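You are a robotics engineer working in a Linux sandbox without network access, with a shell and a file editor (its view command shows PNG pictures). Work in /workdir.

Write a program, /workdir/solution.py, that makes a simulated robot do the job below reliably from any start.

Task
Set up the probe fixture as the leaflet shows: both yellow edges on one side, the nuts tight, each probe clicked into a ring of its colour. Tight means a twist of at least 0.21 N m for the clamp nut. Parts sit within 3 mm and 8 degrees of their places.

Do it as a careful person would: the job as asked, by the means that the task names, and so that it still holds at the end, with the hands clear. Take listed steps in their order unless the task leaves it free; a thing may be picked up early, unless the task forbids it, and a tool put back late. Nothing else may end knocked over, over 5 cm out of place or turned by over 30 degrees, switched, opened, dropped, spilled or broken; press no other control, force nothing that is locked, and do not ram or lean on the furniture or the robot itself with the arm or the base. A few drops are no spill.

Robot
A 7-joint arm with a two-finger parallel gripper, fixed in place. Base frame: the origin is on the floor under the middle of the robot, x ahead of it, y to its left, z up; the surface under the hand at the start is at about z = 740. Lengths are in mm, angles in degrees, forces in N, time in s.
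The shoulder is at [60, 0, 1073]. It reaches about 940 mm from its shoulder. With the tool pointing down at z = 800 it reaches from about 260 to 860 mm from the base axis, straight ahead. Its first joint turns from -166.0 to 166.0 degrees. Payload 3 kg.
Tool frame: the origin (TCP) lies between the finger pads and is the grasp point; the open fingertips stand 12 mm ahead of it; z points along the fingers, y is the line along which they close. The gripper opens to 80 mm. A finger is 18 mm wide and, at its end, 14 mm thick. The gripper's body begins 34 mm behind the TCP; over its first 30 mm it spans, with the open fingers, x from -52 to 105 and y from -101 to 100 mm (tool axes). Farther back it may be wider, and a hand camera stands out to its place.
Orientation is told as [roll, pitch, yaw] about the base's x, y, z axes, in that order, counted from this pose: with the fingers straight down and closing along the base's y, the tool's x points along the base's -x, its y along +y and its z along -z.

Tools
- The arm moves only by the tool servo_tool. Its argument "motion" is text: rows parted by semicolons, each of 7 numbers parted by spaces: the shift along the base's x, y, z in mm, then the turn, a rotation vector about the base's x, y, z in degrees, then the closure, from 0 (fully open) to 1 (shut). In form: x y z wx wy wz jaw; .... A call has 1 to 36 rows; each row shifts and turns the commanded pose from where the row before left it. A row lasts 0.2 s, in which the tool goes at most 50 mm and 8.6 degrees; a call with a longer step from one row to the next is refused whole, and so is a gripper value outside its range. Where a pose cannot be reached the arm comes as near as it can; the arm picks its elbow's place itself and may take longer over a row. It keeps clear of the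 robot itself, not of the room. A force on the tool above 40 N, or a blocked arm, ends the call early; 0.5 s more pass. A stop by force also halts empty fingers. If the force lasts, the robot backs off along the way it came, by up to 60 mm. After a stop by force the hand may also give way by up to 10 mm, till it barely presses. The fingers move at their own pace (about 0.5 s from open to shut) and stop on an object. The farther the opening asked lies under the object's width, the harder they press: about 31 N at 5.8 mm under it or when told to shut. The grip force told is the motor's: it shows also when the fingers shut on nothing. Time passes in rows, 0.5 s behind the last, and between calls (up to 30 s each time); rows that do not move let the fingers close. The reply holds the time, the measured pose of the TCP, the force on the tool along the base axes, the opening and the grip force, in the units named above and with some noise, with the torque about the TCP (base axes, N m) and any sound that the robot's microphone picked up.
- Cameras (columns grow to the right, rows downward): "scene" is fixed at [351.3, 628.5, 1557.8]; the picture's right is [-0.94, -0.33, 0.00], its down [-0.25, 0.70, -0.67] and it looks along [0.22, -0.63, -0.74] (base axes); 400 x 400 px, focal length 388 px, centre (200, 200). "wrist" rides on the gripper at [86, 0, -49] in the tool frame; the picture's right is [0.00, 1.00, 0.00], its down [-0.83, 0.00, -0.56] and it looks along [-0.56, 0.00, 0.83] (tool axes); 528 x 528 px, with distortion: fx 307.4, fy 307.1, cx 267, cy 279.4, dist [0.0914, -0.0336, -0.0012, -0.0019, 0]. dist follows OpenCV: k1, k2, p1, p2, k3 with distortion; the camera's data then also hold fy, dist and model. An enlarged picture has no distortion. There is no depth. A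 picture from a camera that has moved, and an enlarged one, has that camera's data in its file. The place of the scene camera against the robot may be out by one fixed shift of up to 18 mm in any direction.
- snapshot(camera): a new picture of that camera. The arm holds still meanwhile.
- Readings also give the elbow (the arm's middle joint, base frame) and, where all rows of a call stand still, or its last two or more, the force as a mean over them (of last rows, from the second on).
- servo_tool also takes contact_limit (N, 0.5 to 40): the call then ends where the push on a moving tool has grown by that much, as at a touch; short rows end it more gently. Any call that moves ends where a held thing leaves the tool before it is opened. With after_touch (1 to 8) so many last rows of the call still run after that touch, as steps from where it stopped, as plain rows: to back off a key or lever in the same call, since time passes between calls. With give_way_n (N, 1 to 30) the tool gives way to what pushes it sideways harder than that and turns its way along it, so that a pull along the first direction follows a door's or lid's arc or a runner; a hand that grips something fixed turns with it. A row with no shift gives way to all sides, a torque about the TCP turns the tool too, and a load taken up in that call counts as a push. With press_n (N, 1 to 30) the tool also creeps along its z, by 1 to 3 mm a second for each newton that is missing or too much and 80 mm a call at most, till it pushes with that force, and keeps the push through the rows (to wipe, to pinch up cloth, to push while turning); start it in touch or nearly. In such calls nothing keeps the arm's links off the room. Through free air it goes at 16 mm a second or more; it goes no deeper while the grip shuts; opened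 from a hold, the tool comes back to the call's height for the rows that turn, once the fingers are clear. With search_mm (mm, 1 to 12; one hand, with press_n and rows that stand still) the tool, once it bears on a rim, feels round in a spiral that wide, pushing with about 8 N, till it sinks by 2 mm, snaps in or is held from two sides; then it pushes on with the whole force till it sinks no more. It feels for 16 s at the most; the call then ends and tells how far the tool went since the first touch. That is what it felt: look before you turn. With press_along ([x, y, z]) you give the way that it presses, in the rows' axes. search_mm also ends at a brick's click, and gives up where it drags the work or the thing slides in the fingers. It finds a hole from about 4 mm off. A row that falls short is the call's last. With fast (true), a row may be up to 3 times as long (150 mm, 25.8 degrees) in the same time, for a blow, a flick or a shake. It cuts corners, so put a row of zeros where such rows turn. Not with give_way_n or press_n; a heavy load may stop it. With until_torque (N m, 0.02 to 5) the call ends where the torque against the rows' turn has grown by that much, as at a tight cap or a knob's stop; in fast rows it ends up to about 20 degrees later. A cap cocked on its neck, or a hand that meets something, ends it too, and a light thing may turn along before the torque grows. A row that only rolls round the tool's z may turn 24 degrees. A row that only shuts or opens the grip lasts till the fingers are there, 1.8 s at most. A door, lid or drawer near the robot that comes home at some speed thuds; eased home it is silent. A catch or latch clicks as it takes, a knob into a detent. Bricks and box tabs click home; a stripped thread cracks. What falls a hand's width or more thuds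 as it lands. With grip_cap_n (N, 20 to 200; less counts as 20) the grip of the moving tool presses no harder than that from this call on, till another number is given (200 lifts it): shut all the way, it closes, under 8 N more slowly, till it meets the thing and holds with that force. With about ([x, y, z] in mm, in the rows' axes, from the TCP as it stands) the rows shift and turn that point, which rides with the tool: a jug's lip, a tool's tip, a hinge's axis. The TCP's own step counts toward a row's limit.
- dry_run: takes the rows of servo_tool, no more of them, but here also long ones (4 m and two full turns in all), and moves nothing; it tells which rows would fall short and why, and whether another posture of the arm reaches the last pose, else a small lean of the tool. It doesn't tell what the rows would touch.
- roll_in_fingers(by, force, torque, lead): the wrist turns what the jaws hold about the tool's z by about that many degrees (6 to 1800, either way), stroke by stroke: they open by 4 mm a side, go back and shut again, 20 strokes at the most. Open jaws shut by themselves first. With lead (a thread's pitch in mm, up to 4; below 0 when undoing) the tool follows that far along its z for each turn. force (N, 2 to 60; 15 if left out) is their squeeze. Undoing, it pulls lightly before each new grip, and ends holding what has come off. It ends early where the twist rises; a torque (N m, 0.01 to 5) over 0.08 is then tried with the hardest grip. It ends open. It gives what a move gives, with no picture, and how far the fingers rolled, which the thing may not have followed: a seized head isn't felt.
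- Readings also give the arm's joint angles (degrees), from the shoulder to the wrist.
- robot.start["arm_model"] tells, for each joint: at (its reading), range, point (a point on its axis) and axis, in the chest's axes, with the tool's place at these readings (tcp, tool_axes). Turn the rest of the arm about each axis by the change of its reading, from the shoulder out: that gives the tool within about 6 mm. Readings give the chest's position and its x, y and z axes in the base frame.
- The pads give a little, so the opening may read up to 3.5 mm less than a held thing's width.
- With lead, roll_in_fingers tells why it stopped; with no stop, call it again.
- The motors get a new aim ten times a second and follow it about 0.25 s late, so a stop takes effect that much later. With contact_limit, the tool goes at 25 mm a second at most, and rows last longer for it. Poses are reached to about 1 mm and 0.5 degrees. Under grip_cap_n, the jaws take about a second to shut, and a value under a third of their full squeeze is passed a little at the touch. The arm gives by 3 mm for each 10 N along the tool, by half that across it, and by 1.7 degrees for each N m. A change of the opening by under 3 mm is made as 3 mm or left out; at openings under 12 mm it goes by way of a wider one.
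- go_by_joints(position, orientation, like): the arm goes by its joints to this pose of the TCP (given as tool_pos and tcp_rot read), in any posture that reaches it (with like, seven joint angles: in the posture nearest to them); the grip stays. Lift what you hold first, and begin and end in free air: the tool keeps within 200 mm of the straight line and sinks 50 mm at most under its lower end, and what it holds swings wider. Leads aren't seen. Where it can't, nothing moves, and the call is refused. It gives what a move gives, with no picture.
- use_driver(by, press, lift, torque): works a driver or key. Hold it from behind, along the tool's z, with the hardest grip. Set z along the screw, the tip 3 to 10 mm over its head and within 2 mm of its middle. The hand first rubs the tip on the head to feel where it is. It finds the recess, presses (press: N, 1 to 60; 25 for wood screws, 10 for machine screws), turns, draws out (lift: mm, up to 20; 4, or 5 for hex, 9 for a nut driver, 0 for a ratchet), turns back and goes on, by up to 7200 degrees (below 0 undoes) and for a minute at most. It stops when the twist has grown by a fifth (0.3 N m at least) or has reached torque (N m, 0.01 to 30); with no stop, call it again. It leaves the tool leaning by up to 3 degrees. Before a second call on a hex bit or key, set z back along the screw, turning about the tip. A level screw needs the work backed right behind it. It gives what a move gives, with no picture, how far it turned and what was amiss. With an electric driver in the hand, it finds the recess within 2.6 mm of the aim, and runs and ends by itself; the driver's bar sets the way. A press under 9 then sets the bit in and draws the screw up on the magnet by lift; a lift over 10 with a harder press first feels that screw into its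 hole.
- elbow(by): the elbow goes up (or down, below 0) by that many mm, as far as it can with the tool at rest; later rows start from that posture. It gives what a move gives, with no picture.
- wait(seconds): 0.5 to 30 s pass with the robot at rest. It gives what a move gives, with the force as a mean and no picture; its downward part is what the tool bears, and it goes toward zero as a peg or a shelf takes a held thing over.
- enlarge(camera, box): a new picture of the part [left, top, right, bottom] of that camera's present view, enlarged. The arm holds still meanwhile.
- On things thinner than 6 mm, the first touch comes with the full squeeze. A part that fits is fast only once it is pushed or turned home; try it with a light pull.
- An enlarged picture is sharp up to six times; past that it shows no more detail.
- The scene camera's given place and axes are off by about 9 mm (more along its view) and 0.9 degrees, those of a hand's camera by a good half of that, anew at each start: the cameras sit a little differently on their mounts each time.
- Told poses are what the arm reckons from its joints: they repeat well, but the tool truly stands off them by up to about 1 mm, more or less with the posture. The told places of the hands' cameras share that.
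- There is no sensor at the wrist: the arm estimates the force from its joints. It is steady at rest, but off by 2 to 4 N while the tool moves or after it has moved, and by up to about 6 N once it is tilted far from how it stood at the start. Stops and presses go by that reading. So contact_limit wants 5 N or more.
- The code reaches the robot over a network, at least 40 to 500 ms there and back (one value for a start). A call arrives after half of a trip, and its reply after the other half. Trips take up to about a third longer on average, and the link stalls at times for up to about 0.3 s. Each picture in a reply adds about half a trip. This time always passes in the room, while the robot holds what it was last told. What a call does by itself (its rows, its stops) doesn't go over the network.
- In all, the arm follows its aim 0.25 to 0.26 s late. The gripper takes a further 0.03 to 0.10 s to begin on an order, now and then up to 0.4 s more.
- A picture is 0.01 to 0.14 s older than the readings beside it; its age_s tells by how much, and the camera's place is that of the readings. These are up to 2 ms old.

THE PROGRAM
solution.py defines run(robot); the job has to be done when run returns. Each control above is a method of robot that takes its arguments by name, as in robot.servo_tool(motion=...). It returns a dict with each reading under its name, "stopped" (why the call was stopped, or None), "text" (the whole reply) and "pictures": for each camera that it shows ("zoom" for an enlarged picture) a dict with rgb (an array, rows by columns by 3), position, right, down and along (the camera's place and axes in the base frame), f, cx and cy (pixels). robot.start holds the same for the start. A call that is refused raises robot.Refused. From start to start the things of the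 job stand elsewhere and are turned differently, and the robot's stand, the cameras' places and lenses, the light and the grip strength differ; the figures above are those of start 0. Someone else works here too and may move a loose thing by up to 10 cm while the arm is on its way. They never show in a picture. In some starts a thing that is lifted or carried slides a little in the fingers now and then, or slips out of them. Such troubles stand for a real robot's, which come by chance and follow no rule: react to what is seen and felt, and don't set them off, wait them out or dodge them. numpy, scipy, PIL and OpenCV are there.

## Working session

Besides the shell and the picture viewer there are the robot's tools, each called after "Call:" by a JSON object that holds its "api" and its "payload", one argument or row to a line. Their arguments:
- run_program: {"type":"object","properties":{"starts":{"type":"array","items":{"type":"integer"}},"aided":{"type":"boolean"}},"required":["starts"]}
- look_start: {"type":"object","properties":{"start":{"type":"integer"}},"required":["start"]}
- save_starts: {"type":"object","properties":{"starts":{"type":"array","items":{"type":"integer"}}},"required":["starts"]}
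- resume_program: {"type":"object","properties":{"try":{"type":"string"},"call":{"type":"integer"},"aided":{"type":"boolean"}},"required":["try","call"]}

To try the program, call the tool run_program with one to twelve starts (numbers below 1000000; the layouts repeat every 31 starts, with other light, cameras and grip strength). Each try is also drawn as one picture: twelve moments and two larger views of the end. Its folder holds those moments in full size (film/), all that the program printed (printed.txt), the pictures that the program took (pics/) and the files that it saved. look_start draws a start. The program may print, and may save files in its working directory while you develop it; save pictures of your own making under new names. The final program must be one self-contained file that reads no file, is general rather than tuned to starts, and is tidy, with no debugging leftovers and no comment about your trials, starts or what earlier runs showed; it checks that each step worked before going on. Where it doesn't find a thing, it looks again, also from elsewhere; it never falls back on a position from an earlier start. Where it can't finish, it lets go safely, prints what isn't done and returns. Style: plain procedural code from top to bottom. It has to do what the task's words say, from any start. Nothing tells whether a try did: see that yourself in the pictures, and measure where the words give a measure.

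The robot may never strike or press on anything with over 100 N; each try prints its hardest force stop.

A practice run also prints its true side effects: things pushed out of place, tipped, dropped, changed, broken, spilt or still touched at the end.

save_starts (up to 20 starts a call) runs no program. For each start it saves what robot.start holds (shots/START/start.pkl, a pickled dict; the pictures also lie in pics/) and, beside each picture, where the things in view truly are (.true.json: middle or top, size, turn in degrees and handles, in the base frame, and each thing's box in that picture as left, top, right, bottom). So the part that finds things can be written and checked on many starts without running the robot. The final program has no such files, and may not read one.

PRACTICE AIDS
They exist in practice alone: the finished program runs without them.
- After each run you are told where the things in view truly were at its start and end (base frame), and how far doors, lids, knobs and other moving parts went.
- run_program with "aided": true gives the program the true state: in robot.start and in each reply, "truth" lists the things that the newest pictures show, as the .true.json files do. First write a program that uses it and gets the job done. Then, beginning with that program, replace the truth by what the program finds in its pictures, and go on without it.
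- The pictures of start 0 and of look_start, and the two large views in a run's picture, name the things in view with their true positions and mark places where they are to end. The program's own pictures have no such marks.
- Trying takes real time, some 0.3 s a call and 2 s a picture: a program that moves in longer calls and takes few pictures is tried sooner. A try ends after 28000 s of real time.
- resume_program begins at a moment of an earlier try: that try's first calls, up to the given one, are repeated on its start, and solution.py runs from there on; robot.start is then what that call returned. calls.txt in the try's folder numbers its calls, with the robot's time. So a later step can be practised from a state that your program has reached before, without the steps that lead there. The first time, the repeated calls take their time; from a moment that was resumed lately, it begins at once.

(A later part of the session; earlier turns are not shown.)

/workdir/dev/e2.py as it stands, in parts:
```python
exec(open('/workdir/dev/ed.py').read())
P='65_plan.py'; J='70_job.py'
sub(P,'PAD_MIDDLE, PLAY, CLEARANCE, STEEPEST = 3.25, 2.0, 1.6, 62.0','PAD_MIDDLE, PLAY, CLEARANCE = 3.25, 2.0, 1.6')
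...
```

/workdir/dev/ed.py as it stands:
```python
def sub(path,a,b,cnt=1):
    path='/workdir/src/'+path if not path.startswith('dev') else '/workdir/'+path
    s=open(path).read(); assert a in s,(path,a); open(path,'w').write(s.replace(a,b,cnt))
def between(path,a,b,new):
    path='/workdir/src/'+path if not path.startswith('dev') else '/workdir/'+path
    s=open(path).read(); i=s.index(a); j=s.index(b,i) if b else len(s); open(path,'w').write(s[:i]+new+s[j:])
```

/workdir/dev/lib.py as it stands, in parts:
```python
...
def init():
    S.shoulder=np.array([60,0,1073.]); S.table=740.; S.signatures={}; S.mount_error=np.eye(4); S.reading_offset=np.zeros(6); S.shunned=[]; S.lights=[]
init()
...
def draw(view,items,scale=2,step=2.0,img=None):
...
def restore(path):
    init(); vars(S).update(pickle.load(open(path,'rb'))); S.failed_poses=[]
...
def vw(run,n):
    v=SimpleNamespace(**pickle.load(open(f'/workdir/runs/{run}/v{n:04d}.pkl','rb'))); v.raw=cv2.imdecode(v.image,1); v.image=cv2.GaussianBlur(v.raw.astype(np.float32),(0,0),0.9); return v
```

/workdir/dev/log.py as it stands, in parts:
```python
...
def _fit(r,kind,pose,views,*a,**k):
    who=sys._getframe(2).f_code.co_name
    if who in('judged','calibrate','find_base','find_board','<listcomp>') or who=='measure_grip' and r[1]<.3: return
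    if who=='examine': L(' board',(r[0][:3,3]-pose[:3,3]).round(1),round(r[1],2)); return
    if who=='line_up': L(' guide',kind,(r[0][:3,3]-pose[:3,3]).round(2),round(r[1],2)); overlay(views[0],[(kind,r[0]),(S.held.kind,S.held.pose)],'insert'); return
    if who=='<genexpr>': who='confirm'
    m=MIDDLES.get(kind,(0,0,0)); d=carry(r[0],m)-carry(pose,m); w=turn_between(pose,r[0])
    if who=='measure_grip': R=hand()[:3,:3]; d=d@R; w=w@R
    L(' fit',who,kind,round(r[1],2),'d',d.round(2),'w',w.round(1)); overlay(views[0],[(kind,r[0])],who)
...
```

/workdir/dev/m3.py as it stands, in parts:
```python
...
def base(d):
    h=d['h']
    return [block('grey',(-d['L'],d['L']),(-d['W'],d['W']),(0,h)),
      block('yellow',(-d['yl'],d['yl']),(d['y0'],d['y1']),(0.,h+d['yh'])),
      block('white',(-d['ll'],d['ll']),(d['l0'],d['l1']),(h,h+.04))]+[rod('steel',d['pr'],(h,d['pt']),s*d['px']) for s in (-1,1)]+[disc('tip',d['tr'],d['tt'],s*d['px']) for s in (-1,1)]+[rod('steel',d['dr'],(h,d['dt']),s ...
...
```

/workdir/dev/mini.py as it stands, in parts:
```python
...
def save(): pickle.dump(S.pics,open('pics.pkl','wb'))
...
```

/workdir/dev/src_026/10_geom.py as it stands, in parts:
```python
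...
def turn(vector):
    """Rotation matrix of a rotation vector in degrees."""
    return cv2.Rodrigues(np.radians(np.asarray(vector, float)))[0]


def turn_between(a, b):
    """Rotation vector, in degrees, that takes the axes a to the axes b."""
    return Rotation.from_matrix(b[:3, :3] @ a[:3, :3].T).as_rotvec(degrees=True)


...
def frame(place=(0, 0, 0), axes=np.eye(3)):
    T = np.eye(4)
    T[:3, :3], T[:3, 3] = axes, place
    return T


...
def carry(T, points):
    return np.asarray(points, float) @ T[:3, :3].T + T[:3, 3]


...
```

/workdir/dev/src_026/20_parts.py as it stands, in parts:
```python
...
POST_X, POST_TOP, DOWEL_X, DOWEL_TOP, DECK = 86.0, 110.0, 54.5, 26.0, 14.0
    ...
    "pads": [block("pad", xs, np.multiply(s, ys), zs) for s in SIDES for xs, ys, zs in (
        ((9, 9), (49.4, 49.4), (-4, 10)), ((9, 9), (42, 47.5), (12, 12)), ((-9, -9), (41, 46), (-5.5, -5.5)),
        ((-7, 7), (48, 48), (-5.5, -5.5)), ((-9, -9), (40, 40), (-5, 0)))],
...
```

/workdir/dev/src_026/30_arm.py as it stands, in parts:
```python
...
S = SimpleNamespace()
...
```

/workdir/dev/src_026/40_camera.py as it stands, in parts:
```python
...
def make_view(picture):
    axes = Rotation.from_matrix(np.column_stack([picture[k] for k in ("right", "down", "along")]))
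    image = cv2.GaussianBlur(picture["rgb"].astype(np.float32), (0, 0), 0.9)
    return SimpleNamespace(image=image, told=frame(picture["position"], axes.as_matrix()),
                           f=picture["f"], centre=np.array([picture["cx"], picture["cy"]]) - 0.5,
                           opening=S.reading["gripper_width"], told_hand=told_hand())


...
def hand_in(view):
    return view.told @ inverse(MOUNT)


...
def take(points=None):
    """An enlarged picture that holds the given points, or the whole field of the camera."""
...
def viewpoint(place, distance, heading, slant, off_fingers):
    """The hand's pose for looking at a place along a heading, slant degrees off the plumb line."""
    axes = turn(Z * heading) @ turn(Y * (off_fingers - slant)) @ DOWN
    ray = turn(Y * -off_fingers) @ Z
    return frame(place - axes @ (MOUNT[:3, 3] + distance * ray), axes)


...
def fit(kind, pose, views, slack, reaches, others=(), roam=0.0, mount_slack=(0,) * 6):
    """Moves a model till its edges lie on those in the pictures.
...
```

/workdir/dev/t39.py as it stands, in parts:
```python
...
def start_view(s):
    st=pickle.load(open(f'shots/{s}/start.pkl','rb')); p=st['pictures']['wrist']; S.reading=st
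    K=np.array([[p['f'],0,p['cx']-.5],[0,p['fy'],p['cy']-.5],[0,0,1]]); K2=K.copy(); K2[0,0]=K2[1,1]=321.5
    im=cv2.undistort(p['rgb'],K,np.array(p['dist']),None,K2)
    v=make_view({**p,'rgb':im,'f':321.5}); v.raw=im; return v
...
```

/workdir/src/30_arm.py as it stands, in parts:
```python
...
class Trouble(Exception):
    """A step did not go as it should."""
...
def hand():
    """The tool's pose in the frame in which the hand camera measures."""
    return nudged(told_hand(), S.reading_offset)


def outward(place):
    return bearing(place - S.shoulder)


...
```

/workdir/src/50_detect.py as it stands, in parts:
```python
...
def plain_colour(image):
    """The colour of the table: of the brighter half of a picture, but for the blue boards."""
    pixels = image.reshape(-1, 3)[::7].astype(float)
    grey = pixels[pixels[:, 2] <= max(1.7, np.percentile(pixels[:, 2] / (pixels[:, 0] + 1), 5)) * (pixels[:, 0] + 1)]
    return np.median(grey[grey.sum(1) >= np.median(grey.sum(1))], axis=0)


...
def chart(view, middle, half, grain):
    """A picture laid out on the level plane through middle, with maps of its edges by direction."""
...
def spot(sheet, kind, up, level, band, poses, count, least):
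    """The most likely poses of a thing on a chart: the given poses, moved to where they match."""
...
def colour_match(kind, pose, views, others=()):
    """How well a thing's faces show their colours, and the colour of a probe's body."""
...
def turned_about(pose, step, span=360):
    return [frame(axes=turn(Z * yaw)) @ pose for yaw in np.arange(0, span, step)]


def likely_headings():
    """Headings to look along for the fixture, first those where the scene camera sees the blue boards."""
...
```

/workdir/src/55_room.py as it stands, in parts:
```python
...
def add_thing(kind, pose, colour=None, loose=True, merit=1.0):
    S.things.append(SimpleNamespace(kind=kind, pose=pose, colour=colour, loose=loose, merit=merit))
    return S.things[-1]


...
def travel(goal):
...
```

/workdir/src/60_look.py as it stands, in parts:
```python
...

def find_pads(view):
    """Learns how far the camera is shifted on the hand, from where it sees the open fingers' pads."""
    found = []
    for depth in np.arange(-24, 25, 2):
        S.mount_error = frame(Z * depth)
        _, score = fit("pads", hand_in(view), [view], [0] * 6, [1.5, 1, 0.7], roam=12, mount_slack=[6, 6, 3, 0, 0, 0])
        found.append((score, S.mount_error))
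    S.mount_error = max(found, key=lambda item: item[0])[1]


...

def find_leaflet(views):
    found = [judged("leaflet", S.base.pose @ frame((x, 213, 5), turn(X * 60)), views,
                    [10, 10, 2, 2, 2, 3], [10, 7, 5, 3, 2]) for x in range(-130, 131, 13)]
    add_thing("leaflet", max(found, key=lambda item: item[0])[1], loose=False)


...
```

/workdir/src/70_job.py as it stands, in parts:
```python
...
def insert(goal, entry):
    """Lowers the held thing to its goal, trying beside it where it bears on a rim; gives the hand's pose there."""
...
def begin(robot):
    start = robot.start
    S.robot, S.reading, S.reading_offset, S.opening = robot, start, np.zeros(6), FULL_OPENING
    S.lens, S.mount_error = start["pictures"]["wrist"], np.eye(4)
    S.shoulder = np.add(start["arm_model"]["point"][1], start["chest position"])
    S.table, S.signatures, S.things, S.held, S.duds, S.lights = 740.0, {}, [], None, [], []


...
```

```bash
cd /workdir && python - <<'E'
import sys; sys.path.insert(0,'dev')
from ed import *
sub('20_parts.py','((9, 9), (42, 47.5), (12, 12))','((9, 9), (42, 47.5), (9.9, 9.9))')
E
cat > dev/t40.py <<'E'
__name__='x'
exec(open('/workdir/dev/t39.py').read())
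res=[]
for s in [*range(31),*range(100,140)]:
    view=start_view(s); found=[]
    for depth in np.arange(-24, 25, 2):
        S.mount_error = frame(Z * depth)
        _, score = fit("pads", hand_in(view), [view], [0] * 6, [1.5, 1, 0.7], roam=12, mount_slack=[6, 6, 3, 0, 0, 0])
        found.append((score,S.mount_error[:3,3]))
    b=max(found,key=lambda i:i[0]); same=[f for f in found if np.linalg.norm(f[1]-b[1])<1]; o=max(f[0] for f in found if np.linalg.norm(f[1]-b[1])>2)
    res.append([b[0],o,len(same),*b[1]])
    if b[0]<.9 or len(same)<2 or o>.75: print(s,np.array(res[-1]))
res=np.array(res); print(res.min(0),res.max(0),res.mean(0),res.std(0))
E
python dev/t40.py
```

```text
13 [ 0.9   0.64  3.   -3.72 -5.43  6.24]
14 [ 0.96  0.77  3.   -4.09  2.29  1.41]
15 [ 0.87  0.59  2.   -1.9  -3.17  5.09]
22 [ 0.99  0.86  2.    1.51 -5.46 11.61]
30 [ 0.82  0.63  2.   -3.71  1.28  9.36]
105 [ 0.84  0.61  2.   -1.94 -5.43  4.51]
107 [0.79 0.73 2.   1.04 0.12 5.39]
114 [ 0.71  0.6   2.   -3.5   1.55 -0.08]
124 [ 0.99  0.97  2.    1.74 -5.36 18.79]
130 [ 0.98  0.76  3.   -5.74 -3.73 -4.13]
[  0.71   0.59   2.    -5.74  -7.02 -12.97] [ 1.    0.97  4.    7.02  5.85 18.79] [ 0.95  0.67  2.89  0.07 -0.36  1.26] [0.05 0.06 0.57 2.65 3.36 6.47]
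```

```bash
cd /workdir && cat > dev/t41.py <<'E'
__name__='x'
exec(open('/workdir/dev/t39.py').read())
ims=[]
for s in (124,22,114,107):
    view=start_view(s); found=[]
    for depth in np.arange(-24, 25, 2):
        S.mount_error = frame(Z * depth)
        _, score = fit("pads", hand_in(view), [view], [0] * 6, [1.5, 1, 0.7], roam=12, mount_slack=[6, 6, 3, 0, 0, 0])
        found.append((score,S.mount_error))
    b=max(found,key=lambda i:i[0]); o=max([f for f in found if np.linalg.norm(f[1]-b[1])>2],key=lambda i:i[0])
    print(s,round(b[0],2),b[1][:3,3],round(o[0],2),o[1][:3,3])
    S.mount_error=b[1]; im=draw(view,[('pads',hand_in(view),(0,255,0))],2.5,.3)
    S.mount_error=o[1]; im=draw(view,[('pads',hand_in(view),(255,0,0))],2.5,.3,im); ims.append(im[-420:])
Image.fromarray(np.vstack(ims)).save('/tmp/m.png')
E
python dev/t41.py
```

```text
124 0.99 [ 1.74 -5.36 18.79] 0.97 [-0.62 -7.15 15.29]
22 0.99 [ 1.51 -5.46 11.61] 0.86 [-2.96  0.65 24.73]
114 0.71 [-3.5   1.55 -0.08] 0.6 [-2.43  2.18  1.57]
107 0.79 [1.04 0.12 5.39] 0.73 [-7.51 -6.8  -7.82]
```

View /tmp/m.png

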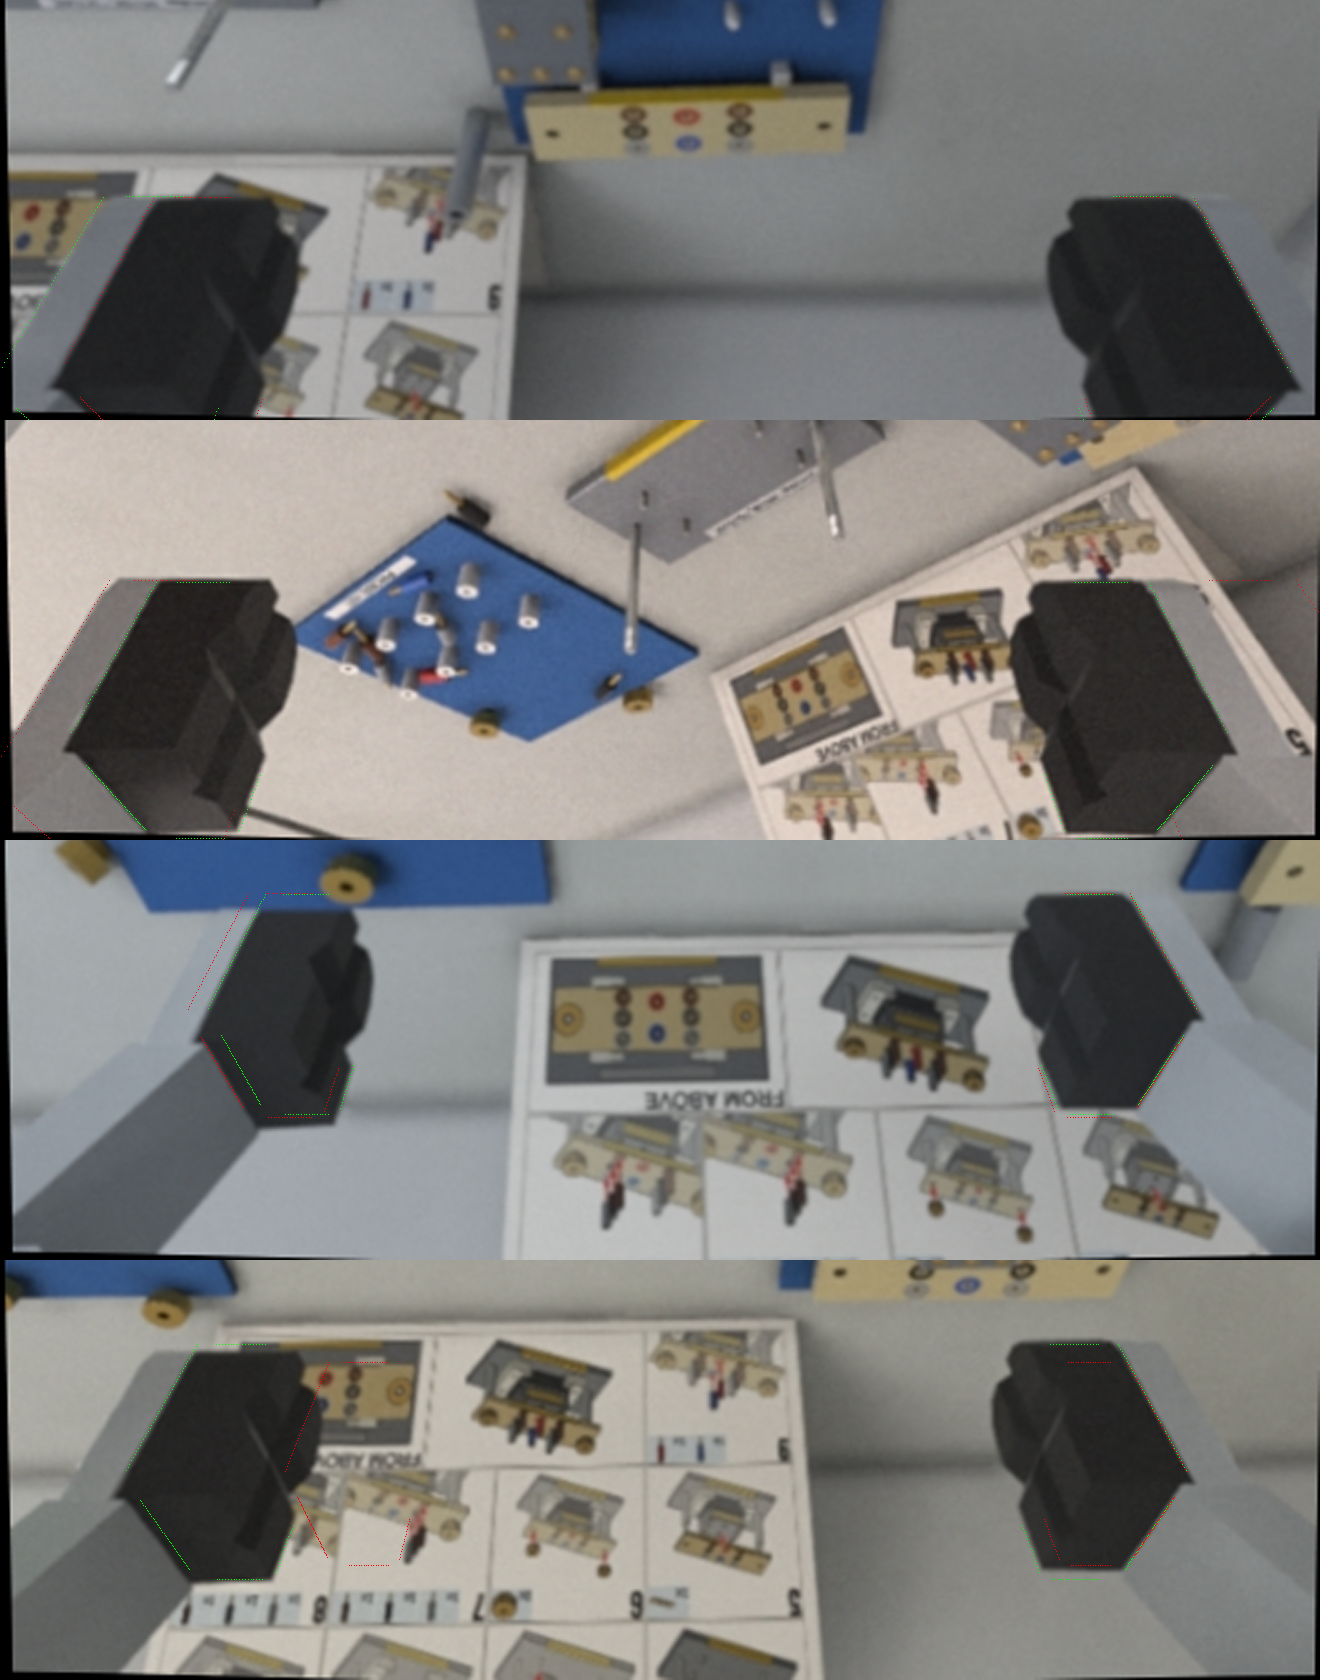

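```bash
cd /workdir && python - <<'E'
import sys; sys.path.insert(0,'dev')
from ed import *
between('60_look.py','def find_pads(view):','def find_leaflet(views):','''def guess_mounts(view):
    """The likeliest seats of the camera on the hand, from where it sees the open fingers' pads."""
    found, guesses = [], []
    for depth in np.arange(-18, 27, 1.5):
        S.mount_error = frame(Z * depth)
        _, score = fit("pads", hand_in(view), [view], [0] * 6, [1.5, 1.2, 1, 0.7], roam=12,
                       mount_slack=[6, 6, 3, 0, 0, 0.5])
        found.append((score, S.mount_error))
    for _, mount_error in sorted(found, key=lambda item: -item[0]):
        if all(np.linalg.norm((mount_error - guess)[:3, 3]) > 1.5 for guess in guesses):
            guesses.append(mount_error)
    return guesses[:3]


def find_base():
    for heading in likely_headings():
        place = S.shoulder * [1, 1, 0] + turn(Z * heading) @ X * 590 + Z * (S.table + DECK)
        travel(viewpoint(place, 480, heading, 22, 20))
        view = take()
        S.mount_error, S.table_colour = guess_mounts(view)[0], plain_colour(view.image)
        poses = turned_about(frame(Z * S.table), 4)
        for _, pose in spot(chart(view, place, 360, 3.0), "base", Z, DECK, 1, poses, 3, 0.15):
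            pose, score = fit("base", pose, [view], [8, 8, 0.1, 0, 0, 3], [5, 3, 2, 2])
            if score > 0.5 and colour_match("base", pose, [view])[0] > 0.25:
                return add_thing("base", pose, loose=False), view
    raise Trouble("the base is not to be seen")


def allow_for_told_mount(views):
    """Takes out of the told camera poses how far they stand ahead of the camera's usual place on the hand."""
    ways = np.vstack([np.column_stack([np.eye(3), view.told[:3, 2]]) for view in views])
    offsets = np.concatenate([(hand_in(view) - view.told_hand)[:3, 3] for view in views])
    ahead = np.linalg.lstsq(ways, offsets, rcond=None)[0][3]
    S.told_ahead += ahead
    for view in views:
        view.told = view.told @ frame(-Z * ahead)


def fit_base_and_camera(pose, mount_error, overview, views):
    """Fits the base's pose and the camera's seat on the hand together, from a guess of each."""
    S.mount_error, slack, turning = mount_error, [8, 8, 2, 0, 0, 2], [0, 0, 0, 0.5, 0.5, 0.5]
    for roam, reaches in ((12, [3, 2]), (4, [2, 1.5]), (0, [2, 1.2, 1]), (0, [2, 1.2, 1])):
        pose, score = fit("base", pose, views, slack, reaches, roam=roam, mount_slack=turning)
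        _, pads = fit("pads", hand_in(overview), [overview], [0] * 6, [1.2, 0.8, 0.7],
                      roam=roam / 4, mount_slack=[4, 4, 4, 0, 0, 0])
    return score * min(pads / 0.8, 1), pose, S.mount_error


def calibrate(base, overview):
    """Learns how the camera sits on the hand, from the base seen from all sides and from the finger pads."""
    place, heading = carry(base.pose, (0, 0, 35)), outward(base.pose[:3, 3])
    outline = carry(base.pose, [*product((-120, 120), (-70, 70), (0, DECK)), (-100, 0, 120), (100, 0, 120)])
    views = []
    for aside, slant, distance in ((0, 12, 310), (-80, 32, 300), (0, 50, 270), (80, 32, 300)):
        travel(viewpoint(place, distance, heading + aside, slant, np.clip(slant, 16, 30) - 2))
        views.append(take(outline))
    allow_for_told_mount([overview] + views)
    fits = [fit_base_and_camera(base.pose, guess, overview, views) for guess in guess_mounts(overview)]
    score, base.pose, S.mount_error = max(fits, key=lambda item: item[0])
    if score < 0.65:
        raise Trouble("the camera could not be calibrated")
    S.table = base.pose[2, 3]
    return views


''')
sub('40_camera.py','''    return SimpleNamespace(image=image, told=frame(picture["position"], axes.as_matrix()),
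                           f=picture["f"], centre=np.array([picture["cx"], picture["cy"]]) - 0.5,
''','''    told = frame(picture["position"], axes.as_matrix()) @ frame(-Z * S.told_ahead)
    return SimpleNamespace(image=image, told=told, f=picture["f"], centre=np.subtract([picture["cx"], picture["cy"]], 0.5),
''')
sub('70_job.py','S.lens, S.mount_error = start["pictures"]["wrist"], np.eye(4)','S.lens, S.mount_error, S.told_ahead = start["pictures"]["wrist"], np.eye(4), 0.0')
E
cat dev/ed.py; sed -n '/def find_leaflet/,+1p' src/60_look.py
sed -i "s/S.shunned=\[\]; S.lights=\[\]/S.shunned=[]; S.lights=[]; S.told_ahead=0./" dev/lib.py
sed -i "s/who in('judged','calibrate',/who in('judged','guess_mounts','fit_base_and_camera','calibrate',/" dev/log.py
cat > dev/t33.py <<'E'
exec(open('/workdir/dev/lib.py').read())
rng=np.random.default_rng(1)
for d in sorted(glob.glob('runs/02[67]_start*')):
    run=os.path.basename(d); ns=sorted(int(f[-8:-4]) for f in glob.glob(f'runs/{run}/v*.pkl'))
    restore(sorted(glob.glob(f'runs/{run}/s*.pkl'))[0]); M=S.mount_error; B=S.base.pose
    W=[vw(run,k) for k in ns[:5]]
    t=time.time(); S.table=740.; view=W[0]; S.mount_error=guess_mounts(view)[0]; S.table_colour=plain_colour(view.image)
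    place=B[:3,3]*[1,1,0]+[30,-40,754]
    for _, pose in spot(chart(view, place, 360, 3.0), "base", Z, DECK, 1, turned_about(frame(Z * S.table), 4), 3, 0.15):
        pose, score = fit("base", pose, [view], [8, 8, 0.1, 0, 0, 3], [5, 3, 2, 2])
        if score > 0.5 and colour_match("base", pose, [view])[0] > 0.25: break
    else: print('no base')
    allow_for_told_mount(W)
    fits=[fit_base_and_camera(pose, g, W[0], W[1:]) for g in guess_mounts(view)]
    s,p,m=max(fits,key=lambda x:x[0])
    print(run,round(score,2),round(S.told_ahead,1),np.array([f[0] for f in fits]),(p-B)[:3,3],round(p[2,3],1),(m-M)[:3,3],turn_between(M,m),round(time.time()-t,1))
E
python dev/t33.py
```

```text
def sub(path,a,b,cnt=1):
    path='/workdir/src/'+path if not path.startswith('dev') else '/workdir/'+path
    s=open(path).read(); assert a in s,(path,a); open(path,'w').write(s.replace(a,b,cnt))
def between(path,a,b,new):
    path='/workdir/src/'+path if not path.startswith('dev') else '/workdir/'+path
    s=open(path).read(); i=s.index(a); j=s.index(b,i) if b else len(s); open(path,'w').write(s[:i]+new+s[j:])
def find_leaflet(views):
    found = [judged("leaflet", S.base.pose @ frame((x, 213, 5), turn(X * 60)), views,
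026_start0 0.73 -0.0 [0.8  0.63 0.23] [ 0.    0.01 -0.  ] 738.9 [ 0.08  0.08 -0.01] [ 0.01 -0.02  0.01] 4.8
026_start12 0.64 -0.1 [0.79 0.61 0.52] [-0.    0.01 -0.05] 740.0 [-0.04 -0.05  0.  ] [-0.  0. -0.] 4.1
026_start2 0.69 -0.1 [0.81 0.35 0.56] [ 0.01 -0.04 -0.02] 738.8 [-0.26  0.08 -0.01] [ 0.02  0.05 -0.04] 4.2
026_start22 0.72 -0.2 [0.88 0.58 0.49] [ 0.02  0.09 -0.38] 739.4 [-0.53  0.17 -0.07] [ 0.05  0.13 -0.23] 4.2
026_start23 0.73 -0.4 [0.79 0.54 0.79] [ 0.02 -0.04 -0.23] 738.9 [-0.09  0.06 -0.02] [ 0.03  0.06 -0.03] 4.1
026_start5 0.69 -0.0 [0.8  0.32 0.54] [ 0.    0.01 -0.01] 739.2 [ 0.07  0.04 -0.01] [ 0.01 -0.01  0.01] 4.2
027_start10 0.55 4.4 [0.8  0.64 0.49] [-0.23 -0.09  4.04] 739.0 [ 0.13 -1.02  0.34] [-0.53 -0.04  0.09] 4.8
027_start12 0.66 -0.3 [0.79 0.52 0.63] [ 0.    0.03 -0.1 ] 739.9 [-0.02  0.16 -0.05] [ 0.05  0.   -0.  ] 5.0
027_start14 0.74 -0.2 [0.81 0.53 0.32] [ 0.02 -0.01 -0.1 ] 739.4 [-0.06 -0.02 -0.  ] [ 0.01  0.01 -0.01] 4.9
027_start16 0.67 0.3 [0.78 0.26 0.52] [-0.01  0.01  0.11] 739.9 [ 0.17 -0.08  0.03] [-0.03 -0.03  0.01] 5.2
027_start17 0.72 -0.2 [0.83 0.26 0.55] [ 0.01  0.   -0.08] 739.2 [-0.11  0.03 -0.02] [ 0.02  0.01 -0.01] 5.2
027_start18 0.72 -0.2 [0.81 0.56 0.55] [-0.    0.01 -0.18] 739.0 [ 0.14 -0.22  0.02] [-0.01 -0.04  0.02] 5.2
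027_start5 0.72 0.0 [0.8  0.21 0.32] [0.   0.01 0.03] 739.2 [0.06 0.03 0.  ] [ 0.   -0.01  0.01] 5.7
027_start8 0.68 0.1 [0.86 0.69 0.68] [-0.01 -0.12 -0.09] 739.3 [-0.2  -0.15  0.01] [-0.03  0.04 -0.16] 5.5
```

```bash
cd /workdir && python - <<'E'
import sys; sys.path.insert(0,'dev')
from ed import *
sub('60_look.py','[8, 8, 0.1, 0, 0, 3]','[8, 8, 1.5, 0, 0, 3]')
E
sed -i 's/\[8, 8, 0.1, 0, 0, 3\]/[8, 8, 1.5, 0, 0, 3]/' dev/t33.py; python dev/t33.py | cut -c1-70; python dev/build.py dev/log.py; cp -r src dev/src_029; cat dev/tr.sh; df -h /workdir | tail -1
```

```text
026_start0 0.74 -0.0 [0.8  0.63 0.27] [0.   0.01 0.01] 738.9 [ 0.07  0
026_start12 0.64 -0.1 [0.78 0.61 0.53] [-0.    0.01 -0.05] 740.0 [-0.0
026_start2 0.69 -0.1 [0.81 0.24 0.56] [ 0.01 -0.04 -0.02] 738.8 [-0.26
026_start22 0.74 -0.2 [0.88 0.58 0.49] [ 0.01  0.1  -0.37] 739.4 [-0.5
026_start23 0.73 -0.4 [0.79 0.54 0.79] [ 0.03 -0.04 -0.23] 738.9 [-0.0
026_start5 0.69 -0.0 [0.8  0.32 0.54] [ 0.    0.01 -0.01] 739.2 [ 0.07
027_start10 0.72 4.4 [0.8  0.64 0.5 ] [-0.23 -0.09  4.04] 739.0 [ 0.13
027_start12 0.66 -0.3 [0.79 0.52 0.63] [ 0.    0.03 -0.11] 739.9 [-0.0
027_start14 0.74 -0.2 [0.81 0.53 0.33] [ 0.02 -0.01 -0.1 ] 739.4 [-0.0
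027_start16 0.67 0.3 [0.78 0.26 0.52] [-0.01  0.01  0.11] 739.9 [ 0.17
027_start17 0.72 -0.2 [0.83 0.27 0.55] [ 0.01  0.   -0.08] 739.2 [-0.1
027_start18 0.71 -0.2 [0.81 0.57 0.55] [-0.    0.01 -0.18] 739.0 [ 0.1
027_start5 0.72 0.0 [0.8  0.22 0.32] [0.   0.01 0.02] 739.2 [0.06 0.03
027_start8 0.69 0.1 [0.86 0.69 0.68] [-0.01 -0.12 -0.09] 739.3 [-0.2  
1942 lines
for d in runs/$1_start*; do echo "== $d: $(grep -c '== done' $d/log.txt) steps, $(tail -n 1 $d/log.txt | cut -c1-60) $(cat $d/printed.txt)"; grep -E "TROUBLE|sink False|examine .* False|Traceback|Error|left the tool|thud" $d/log.txt | sed -E 's/ hand \[.*//; s/; the commanded.*//; s/ z\[.*//' | cut -c1-130; done
/dev/vda        252G  7.4G   74G  10% /
```

Call:
{"api": "run_program", "payload": {
  "starts": [10,16,8,124,24,27,30,1],
  "aided": true
}}

```text
start 10: the program ran to its end; ended at 1718 s after 788 calls; force stops 0; side effects: none; picture: runs/031_start10/film.png
truly, at the start (base frame, mm): nest jaw middle [197.0, 581.0, 755.0], turned -151.0 degrees; spacer tube middle [395.0, 638.0, 783.0], turned 64.0 degrees; nest jaw middle [273.0, 621.0, 758.0], turned -42.0 degrees; spacer tube middle [229.0, 744.0, 775.0], turned 64.0 degrees; master unit middle [402.0, 540.0, 774.0], turned 48.0 degrees; probe plate middle [403.0, 735.0, 765.0], turned -45.0 degrees; clamp nut middle [695.0, 249.0, 756.0], turned 145.0 degrees; clamp nut middle [841.0, 206.0, 756.0], turned -9.0 degrees; brown probe middle [765.0, 126.0, 754.0], turned 122.0 degrees; black probe middle [553.0, 228.0, 746.0], turned 145.0 degrees; grey probe middle [785.0, 230.0, 754.0], turned 28.0 degrees; brown probe middle [754.0, 210.0, 754.0], turned -6.0 degrees; black probe middle [774.0, 370.0, 754.0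], turned 0.0 degrees; grey probe middle [725.0, 220.0, 754.0], turned -135.0 degrees; red probe middle [814.0, 170.0, 754.0], turned 93.0 degrees; blue probe middle [757.0, 76.0, 754.0], turned 37.0 degrees
truly, at the end (base frame, mm): nest jaw middle [560.0, 387.0, 764.0], turned -45.0 degrees; spacer tube middle [587.0, 359.0, 789.0], turned 50.0 degrees; nest jaw middle [493.0, 455.0, 764.0], turned 135.0 degrees; spacer tube middle [465.0, 482.0, 789.0], turned 48.0 degrees; master unit middle [526.0, 421.0, 783.0], turned 135.0 degrees; probe plate middle [526.0, 421.0, 829.0], turned -45.0 degrees; clamp nut middle [465.0, 481.0, 842.0], turned 44.0 degrees; clamp nut middle [587.0, 360.0, 842.0], turned 49.0 degrees; brown probe middle [537.0, 385.0, 837.0], turned -76.0 degrees; black probe middle [503.0, 445.0, 837.0], turned -45.0 degrees; grey probe middle [516.0, 457.0, 837.0], turned -30.0 degrees; brown probe middle [490.0, 432.0, 837.0], turned -120.0 degrees; black probe middle [549.0, 398.0, 837.0], turned -122.0 degrees; grey probe middle [562.0, 411.0, 837.0], turned 32.0 degrees; red probe middle [516.0, 411.0, 837.0], turned -120.0 degrees; blue probe middle [536.0, 431.0, 837.0], turned -16.0 degrees

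start 16: the program ran to its end; ended at 3514 s after 1624 calls; force stops 0; side effects: none; picture: runs/031_start16/film.png
truly, at the start (base frame, mm): nest jaw middle [473.0, 235.0, 750.0], turned 18.0 degrees; spacer tube middle [667.0, 262.0, 783.0], turned -77.0 degrees; nest jaw middle [593.0, 258.0, 758.0], turned 0.0 degrees; spacer tube middle [569.0, 349.0, 783.0], turned 13.0 degrees; master unit middle [617.0, 160.0, 777.0], turned -2.0 degrees; probe plate middle [757.0, 233.0, 765.0], turned -90.0 degrees; clamp nut middle [678.0, -452.0, 756.0], turned 57.0 degrees; clamp nut middle [774.0, -450.0, 756.0], turned -144.0 degrees; brown probe middle [583.0, -457.0, 754.0], turned 61.0 degrees; black probe middle [562.0, -211.0, 746.0], turned 96.0 degrees; grey probe middle [673.0, -368.0, 754.0], turned 5.0 degrees; brown probe middle [646.0, -337.0, 754.0], turned 31.0 degrees; black probe middle [682.0, -539.0, 746.0], turned 93.0 degrees; grey probe middle [608.0, -421.0, 754.0], turned -21.0 degrees; red probe middle [543.0, -475.0, 754.0], turned -38.0 degrees; blue probe middle [544.0, -403.0, 754.0], turned 102.0 degrees
truly, at the end (base frame, mm): nest jaw middle [620.0, -27.0, 764.0], turned 90.0 degrees; spacer tube middle [620.0, 11.0, 789.0], turned -32.0 degrees; nest jaw middle [619.0, -123.0, 764.0], turned -91.0 degrees; spacer tube middle [618.0, -161.0, 789.0], turned 133.0 degrees; master unit middle [620.0, -75.0, 783.0], turned -91.0 degrees; probe plate middle [619.0, -75.0, 829.0], turned -90.0 degrees; clamp nut middle [620.0, 11.0, 842.0], turned 174.0 degrees; clamp nut middle [618.0, -161.0, 842.0], turned 71.0 degrees; brown probe middle [583.0, -457.0, 754.0], turned 61.0 degrees; black probe middle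 [562.0, -197.0, 746.0], turned -90.0 degrees; grey probe middle [637.0, -42.0, 837.0], turned -30.0 degrees; brown probe middle [601.0, -42.0, 837.0], turned -165.0 degrees; black probe middle [619.0, -42.0, 837.0], turned -15.0 degrees; grey probe middle [564.0, -213.0, 746.0], turned -98.0 degrees; red probe middle [543.0, -475.0, 754.0], turned -38.0 degrees; blue probe middle [544.0, -403.0, 754.0], turned 102.0 degrees
Not done: grey probe, black probe, brown probe, blue probe, red probe; no grey probe is to be seen.

start 8: the program ran to its end; ended at 1637 s after 863 calls; force stops 0; side effects: none; picture: runs/031_start8/film.png
truly, at the start (base frame, mm): nest jaw middle [491.0, 258.0, 750.0], turned -172.0 degrees; spacer tube middle [523.0, 395.0, 783.0], turned -135.0 degrees; nest jaw middle [591.0, 318.0, 758.0], turned -1.0 degrees; spacer tube middle [671.0, 329.0, 783.0], turned -134.0 degrees; master unit middle [624.0, 175.0, 777.0], turned 100.0 degrees; probe plate middle [755.0, 285.0, 765.0], turned -90.0 degrees; clamp nut middle [790.0, -322.0, 756.0], turned 128.0 degrees; clamp nut middle [675.0, -250.0, 756.0], turned 54.0 degrees; brown probe middle [582.0, -290.0, 754.0], turned 11.0 degrees; black probe middle [497.0, -219.0, 746.0], turned -135.0 degrees; grey probe middle [611.0, -311.0, 754.0], turned 77.0 degrees; brown probe middle [549.0, -378.0, 754.0], turned -8.0 degrees; black probe middle [676.0, -355.0, 754.0], turned -11.0 degrees; grey probe middle [553.0, -413.0, 754.0], turned -43.0 degrees; red probe middle [660.0, -405.0, 754.0], turned 77.0 degrees; blue probe middle [666.0, -292.0, 754.0], turned 45.0 degrees
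truly, at the end (base frame, mm): nest jaw middle [620.0, -73.0, 764.0], turned -90.0 degrees; spacer tube middle [619.0, -111.0, 789.0], turned 75.0 degrees; nest jaw middle [620.0, 23.0, 764.0], turned 90.0 degrees; spacer tube middle [620.0, 61.0, 789.0], turned -69.0 degrees; master unit middle [620.0, -25.0, 783.0], turned 90.0 degrees; probe plate middle [619.0, -24.0, 829.0], turned -91.0 degrees; clamp nut middle [620.0, 61.0, 842.0], turned -136.0 degrees; clamp nut middle [619.0, -111.0, 842.0], turned 62.0 degrees; brown probe middle [602.0, 9.0, 837.0], turned -120.0 degrees; black probe middle [620.0, 9.0, 837.0], turned -149.0 degrees; grey probe middle [638.0, 9.0, 837.0], turned -48.0 degrees; brown probe middle [601.0, -57.0, 837.0], turned -136.0 degrees; black probe middle [619.0, -57.0, 837.0], turned -135.0 degrees; grey probe middle [637.0, -57.0, 837.0], turned 137.0 degrees; red probe middle [605.0, -24.0, 837.0], turned 15.0 degrees; blue probe middle [633.0, -24.0, 837.0], turned 14.0 degrees

start 124: the program ran to its end; ended at 1769 s after 816 calls; force stops 0; side effects: none; picture: runs/031_start124/film.png
truly, at the start (base frame, mm): nest jaw middle [602.0, 363.0, 758.0], turned -69.0 degrees; spacer tube middle [794.0, 156.0, 775.0], turned 150.0 degrees; nest jaw middle [476.0, 248.0, 750.0], turned 28.0 degrees; spacer tube middle [512.0, 393.0, 775.0], turned 112.0 degrees; master unit middle [631.0, 218.0, 777.0], turned 1.0 degrees; probe plate middle [767.0, 297.0, 765.0], turned -87.0 degrees; clamp nut middle [731.0, -201.0, 753.0], turned 25.0 degrees; clamp nut middle [671.0, -239.0, 756.0], turned 159.0 degrees; brown probe middle [598.0, -314.0, 754.0], turned -33.0 degrees; black probe middle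 [563.0, -189.0, 746.0], turned -43.0 degrees; grey probe middle [543.0, -389.0, 754.0], turned 94.0 degrees; brown probe middle [560.0, -355.0, 754.0], turned -14.0 degrees; black probe middle [783.0, -394.0, 754.0], turned 52.0 degrees; grey probe middle [606.0, -414.0, 754.0], turned -1.0 degrees; red probe middle [665.0, -317.0, 754.0], turned -43.0 degrees; blue probe middle [565.0, -290.0, 754.0], turned 84.0 degrees
truly, at the end (base frame, mm): nest jaw middle [619.0, 23.0, 764.0], turned 90.0 degrees; spacer tube middle [619.0, -110.0, 789.0], turned 159.0 degrees; nest jaw middle [619.0, -72.0, 764.0], turned -90.0 degrees; spacer tube middle [620.0, 62.0, 789.0], turned -159.0 degrees; master unit middle [619.0, -24.0, 783.0], turned -90.0 degrees; probe plate middle [619.0, -25.0, 829.0], turned -90.0 degrees; clamp nut middle [619.0, -110.0, 842.0], turned -2.0 degrees; clamp nut middle [619.0, 62.0, 842.0], turned 16.0 degrees; brown probe middle [602.0, 9.0, 837.0], turned -30.0 degrees; black probe middle [619.0, -58.0, 837.0], turned -165.0 degrees; grey probe middle [637.0, -58.0, 837.0], turned -45.0 degrees; brown probe middle [601.0, -57.0, 837.0], turned -153.0 degrees; black probe middle [620.0, 8.0, 837.0], turned -150.0 degrees; grey probe middle [638.0, 8.0, 837.0], turned 1.0 degrees; red probe middle [605.0, -24.0, 837.0], turned -15.0 degrees; blue probe middle [633.0, -25.0, 837.0], turned -14.0 degrees

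start 24: the program ran to its end; ended at 1804 s after 961 calls; force stops 0; side effects: none; picture: runs/031_start24/film.png
truly, at the start (base frame, mm): nest jaw middle [570.0, 279.0, 758.0], turned 92.0 degrees; spacer tube middle [650.0, 390.0, 783.0], turned -31.0 degrees; nest jaw middle [472.0, 370.0, 750.0], turned 43.0 degrees; spacer tube middle [654.0, 276.0, 783.0], turned -165.0 degrees; master unit middle [615.0, 213.0, 777.0], turned -2.0 degrees; probe plate middle [755.0, 285.0, 765.0], turned -90.0 degrees; clamp nut middle [794.0, -415.0, 756.0], turned 127.0 degrees; clamp nut middle [786.0, -217.0, 756.0], turned -30.0 degrees; brown probe middle [606.0, -396.0, 754.0], turned -35.0 degrees; black probe middle [534.0, -248.0, 754.0], turned 107.0 degrees; grey probe middle [562.0, -406.0, 754.0], turned 92.0 degrees; brown probe middle [604.0, -427.0, 754.0], turned 63.0 degrees; black probe middle [665.0, -437.0, 754.0], turned -16.0 degrees; grey probe middle [638.0, -388.0, 754.0], turned -38.0 degrees; red probe middle [668.0, -368.0, 754.0], turned 71.0 degrees; blue probe middle [640.0, -333.0, 754.0], turned 92.0 degrees
truly, at the end (base frame, mm): nest jaw middle [619.0, 23.0, 764.0], turned 90.0 degrees; spacer tube middle [620.0, -111.0, 789.0], turned -42.0 degrees; nest jaw middle [620.0, -72.0, 764.0], turned -90.0 degrees; master unit middle [619.0, -24.0, 783.0], turned -90.0 degrees; probe plate middle [620.0, -25.0, 829.0], turned -90.0 degrees; clamp nut middle [620.0, 61.0, 842.0], turned -77.0 degrees; clamp nut middle [620.0, -111.0, 842.0], turned -46.0 degrees; brown probe middle [602.0, 9.0, 837.0], turned -120.0 degrees; black probe middle [535.0, -248.0, 754.0], turned 109.0 degrees; grey probe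 middle [558.0, -46.0, 746.0], turned -178.0 degrees; brown probe middle [603.0, -429.0, 754.0], turned -116.0 degrees; black probe middle [620.0, 9.0, 837.0], turned -150.0 degrees; grey probe middle [638.0, 8.0, 837.0], turned -30.0 degrees; red probe middle [668.0, -368.0, 754.0], turned 71.0 degrees; blue probe middle [640.0, -333.0, 754.0], turned 92.0 degrees; nest kit board middle [660.0, 285.0, 752.0], turned -90.0 degrees
Not done: grey probe, black probe, brown probe, blue probe, red probe; no grey probe is to be seen.

start 27: the program ran to its end; ended at 1602 s after 774 calls; force stops 0; side effects: none; picture: runs/031_start27/film.png
truly, at the start (base frame, mm): nest jaw middle [125.0, 644.0, 754.0], turned 159.0 degrees; spacer tube middle [319.0, 738.0, 783.0], turned 165.0 degrees; nest jaw middle [197.0, 595.0, 755.0], turned -137.0 degrees; spacer tube middle [175.0, 739.0, 783.0], turned -177.0 degrees; master unit middle [348.0, 656.0, 777.0], turned -173.0 degrees; probe plate middle [368.0, 770.0, 765.0], turned -47.0 degrees; clamp nut middle [791.0, 363.0, 756.0], turned 4.0 degrees; clamp nut middle [675.0, 370.0, 756.0], turned -86.0 degrees; brown probe middle [765.0, 163.0, 754.0], turned 153.0 degrees; black probe middle [591.0, 209.0, 746.0], turned 141.0 degrees; grey probe middle [708.0, 192.0, 754.0], turned 155.0 degrees; brown probe middle [748.0, 251.0, 754.0], turned 79.0 degrees; black probe middle [715.0, 80.0, 746.0], turned -152.0 degrees; grey probe middle [773.0, 219.0, 754.0], turned 80.0 degrees; red probe middle [715.0, 136.0, 754.0], turned 59.0 degrees; blue probe middle [749.0, 189.0, 754.0], turned 22.0 degrees
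truly, at the end (base frame, mm): nest jaw middle [458.0, 490.0, 764.0], turned 135.0 degrees; spacer tube middle [431.0, 517.0, 789.0], turned 179.0 degrees; nest jaw middle [525.0, 422.0, 764.0], turned -45.0 degrees; spacer tube middle [551.0, 395.0, 789.0], turned 107.0 degrees; master unit middle [492.0, 455.0, 783.0], turned 135.0 degrees; probe plate middle [491.0, 456.0, 829.0], turned -46.0 degrees; clamp nut middle [431.0, 517.0, 842.0], turned -7.0 degrees; clamp nut middle [552.0, 395.0, 842.0], turned -44.0 degrees; brown probe middle [455.0, 467.0, 837.0], turned -119.0 degrees; black probe middle [514.0, 432.0, 837.0], turned -123.0 degrees; grey probe middle [481.0, 492.0, 837.0], turned -1.0 degrees; brown probe middle [501.0, 420.0, 837.0], turned -91.0 degrees; black probe middle [468.0, 479.0, 837.0], turned -90.0 degrees; grey probe middle [527.0, 445.0, 837.0], turned -45.0 degrees; red probe middle [481.0, 446.0, 837.0], turned -150.0 degrees; blue probe middle [501.0, 466.0, 837.0], turned -45.0 degrees

start 30: the program ran to its end; ended at 1531 s after 719 calls; force stops 0; side effects: none; picture: runs/031_start30/film.png
truly, at the start (base frame, mm): nest jaw middle [481.0, 236.0, 750.0], turned 169.0 degrees; spacer tube middle [658.0, 234.0, 783.0], turned -160.0 degrees; nest jaw middle [500.0, 143.0, 755.0], turned 161.0 degrees; spacer tube middle [648.0, 175.0, 783.0], turned -119.0 degrees; master unit middle [625.0, 103.0, 777.0], turned -12.0 degrees; probe plate middle [755.0, 185.0, 765.0], turned -90.0 degrees; clamp nut middle [741.0, -532.0, 756.0], turned -161.0 degrees; clamp nut middle [683.0, -348.0, 756.0], turned 77.0 degrees; brown probe middle [643.0, -476.0, 754.0], turned 97.0 degrees; black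 probe middle [508.0, -292.0, 746.0], turned -145.0 degrees; grey probe middle [592.0, -421.0, 754.0], turned 1.0 degrees; brown probe middle [554.0, -527.0, 754.0], turned -35.0 degrees; black probe middle [484.0, -564.0, 746.0], turned -98.0 degrees; grey probe middle [639.0, -421.0, 754.0], turned 76.0 degrees; red probe middle [542.0, -493.0, 754.0], turned 106.0 degrees; blue probe middle [604.0, -513.0, 754.0], turned 119.0 degrees
truly, at the end (base frame, mm): nest jaw middle [620.0, -78.0, 764.0], turned 90.0 degrees; spacer tube middle [619.0, -39.0, 789.0], turned -54.0 degrees; nest jaw middle [620.0, -173.0, 764.0], turned -90.0 degrees; spacer tube middle [620.0, -211.0, 789.0], turned 81.0 degrees; master unit middle [621.0, -126.0, 783.0], turned -90.0 degrees; probe plate middle [620.0, -126.0, 829.0], turned -90.0 degrees; clamp nut middle [620.0, -211.0, 842.0], turned -58.0 degrees; clamp nut middle [620.0, -39.0, 842.0], turned 180.0 degrees; brown probe middle [602.0, -159.0, 837.0], turned 166.0 degrees; black probe middle [620.0, -93.0, 837.0], turned -175.0 degrees; grey probe middle [638.0, -93.0, 837.0], turned -28.0 degrees; brown probe middle [602.0, -93.0, 837.0], turned -163.0 degrees; black probe middle [620.0, -159.0, 837.0], turned -90.0 degrees; grey probe middle [638.0, -159.0, 837.0], turned -103.0 degrees; red probe middle [606.0, -126.0, 837.0], turned 165.0 degrees; blue probe middle [634.0, -126.0, 837.0], turned -14.0 degrees

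start 1: the program ran to its end; ended at 6427 s after 3670 calls; force stops 0; side effects: none; picture: runs/031_start1/film.png
truly, at the start (base frame, mm): nest jaw middle [607.0, 303.0, 758.0], turned 147.0 degrees; spacer tube middle [696.0, 345.0, 783.0], turned 2.0 degrees; nest jaw middle [510.0, 224.0, 756.0], turned -62.0 degrees; spacer tube middle [514.0, 411.0, 748.0], turned -127.0 degrees; master unit middle [618.0, 102.0, 775.0], turned -94.0 degrees; probe plate middle [755.0, 235.0, 765.0], turned -90.0 degrees; clamp nut middle [793.0, -403.0, 756.0], turned 146.0 degrees; clamp nut middle [736.0, -295.0, 756.0], turned -11.0 degrees; brown probe middle [541.0, -411.0, 754.0], turned 77.0 degrees; black probe middle [606.0, -331.0, 754.0], turned -65.0 degrees; grey probe middle [643.0, -433.0, 754.0], turned 62.0 degrees; brown probe middle [598.0, -434.0, 754.0], turned -4.0 degrees; black probe middle [769.0, -482.0, 754.0], turned 57.0 degrees; grey probe middle [545.0, -338.0, 754.0], turned 12.0 degrees; red probe middle [576.0, -337.0, 754.0], turned -159.0 degrees; blue probe middle [661.0, -487.0, 754.0], turned -55.0 degrees
truly, at the end (base frame, mm): nest jaw middle [475.0, -192.0, 750.0], turned 3.0 degrees; nest jaw middle [620.0, -35.0, 764.0], turned 88.0 degrees; spacer tube middle [616.0, -168.0, 789.0], turned -128.0 degrees; master unit middle [619.0, -82.0, 783.0], turned -92.0 degrees; probe plate middle [619.0, -82.0, 829.0], turned -92.0 degrees; clamp nut middle [621.0, 3.0, 842.0], turned 89.0 degrees; clamp nut middle [616.0, -169.0, 842.0], turned -109.0 degrees; brown probe middle [541.0, -411.0, 754.0], turned 77.0 degrees; black probe middle [606.0, -331.0, 754.0], turned -65.0 degrees; grey probe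 middle [484.0, -157.0, 766.0], turned -60.0 degrees; brown probe middle [601.0, -49.0, 837.0], turned -121.0 degrees; black probe middle [620.0, -49.0, 837.0], turned -121.0 degrees; grey probe middle [638.0, -50.0, 837.0], turned -15.0 degrees; red probe middle [576.0, -337.0, 754.0], turned -159.0 degrees; blue probe middle [661.0, -487.0, 754.0], turned -55.0 degrees; fixture base middle [618.0, -83.0, 794.0], turned -92.0 degrees
Not done: grey probe, black probe, brown probe, blue probe, red probe; the fingers met something beside the probe.
```

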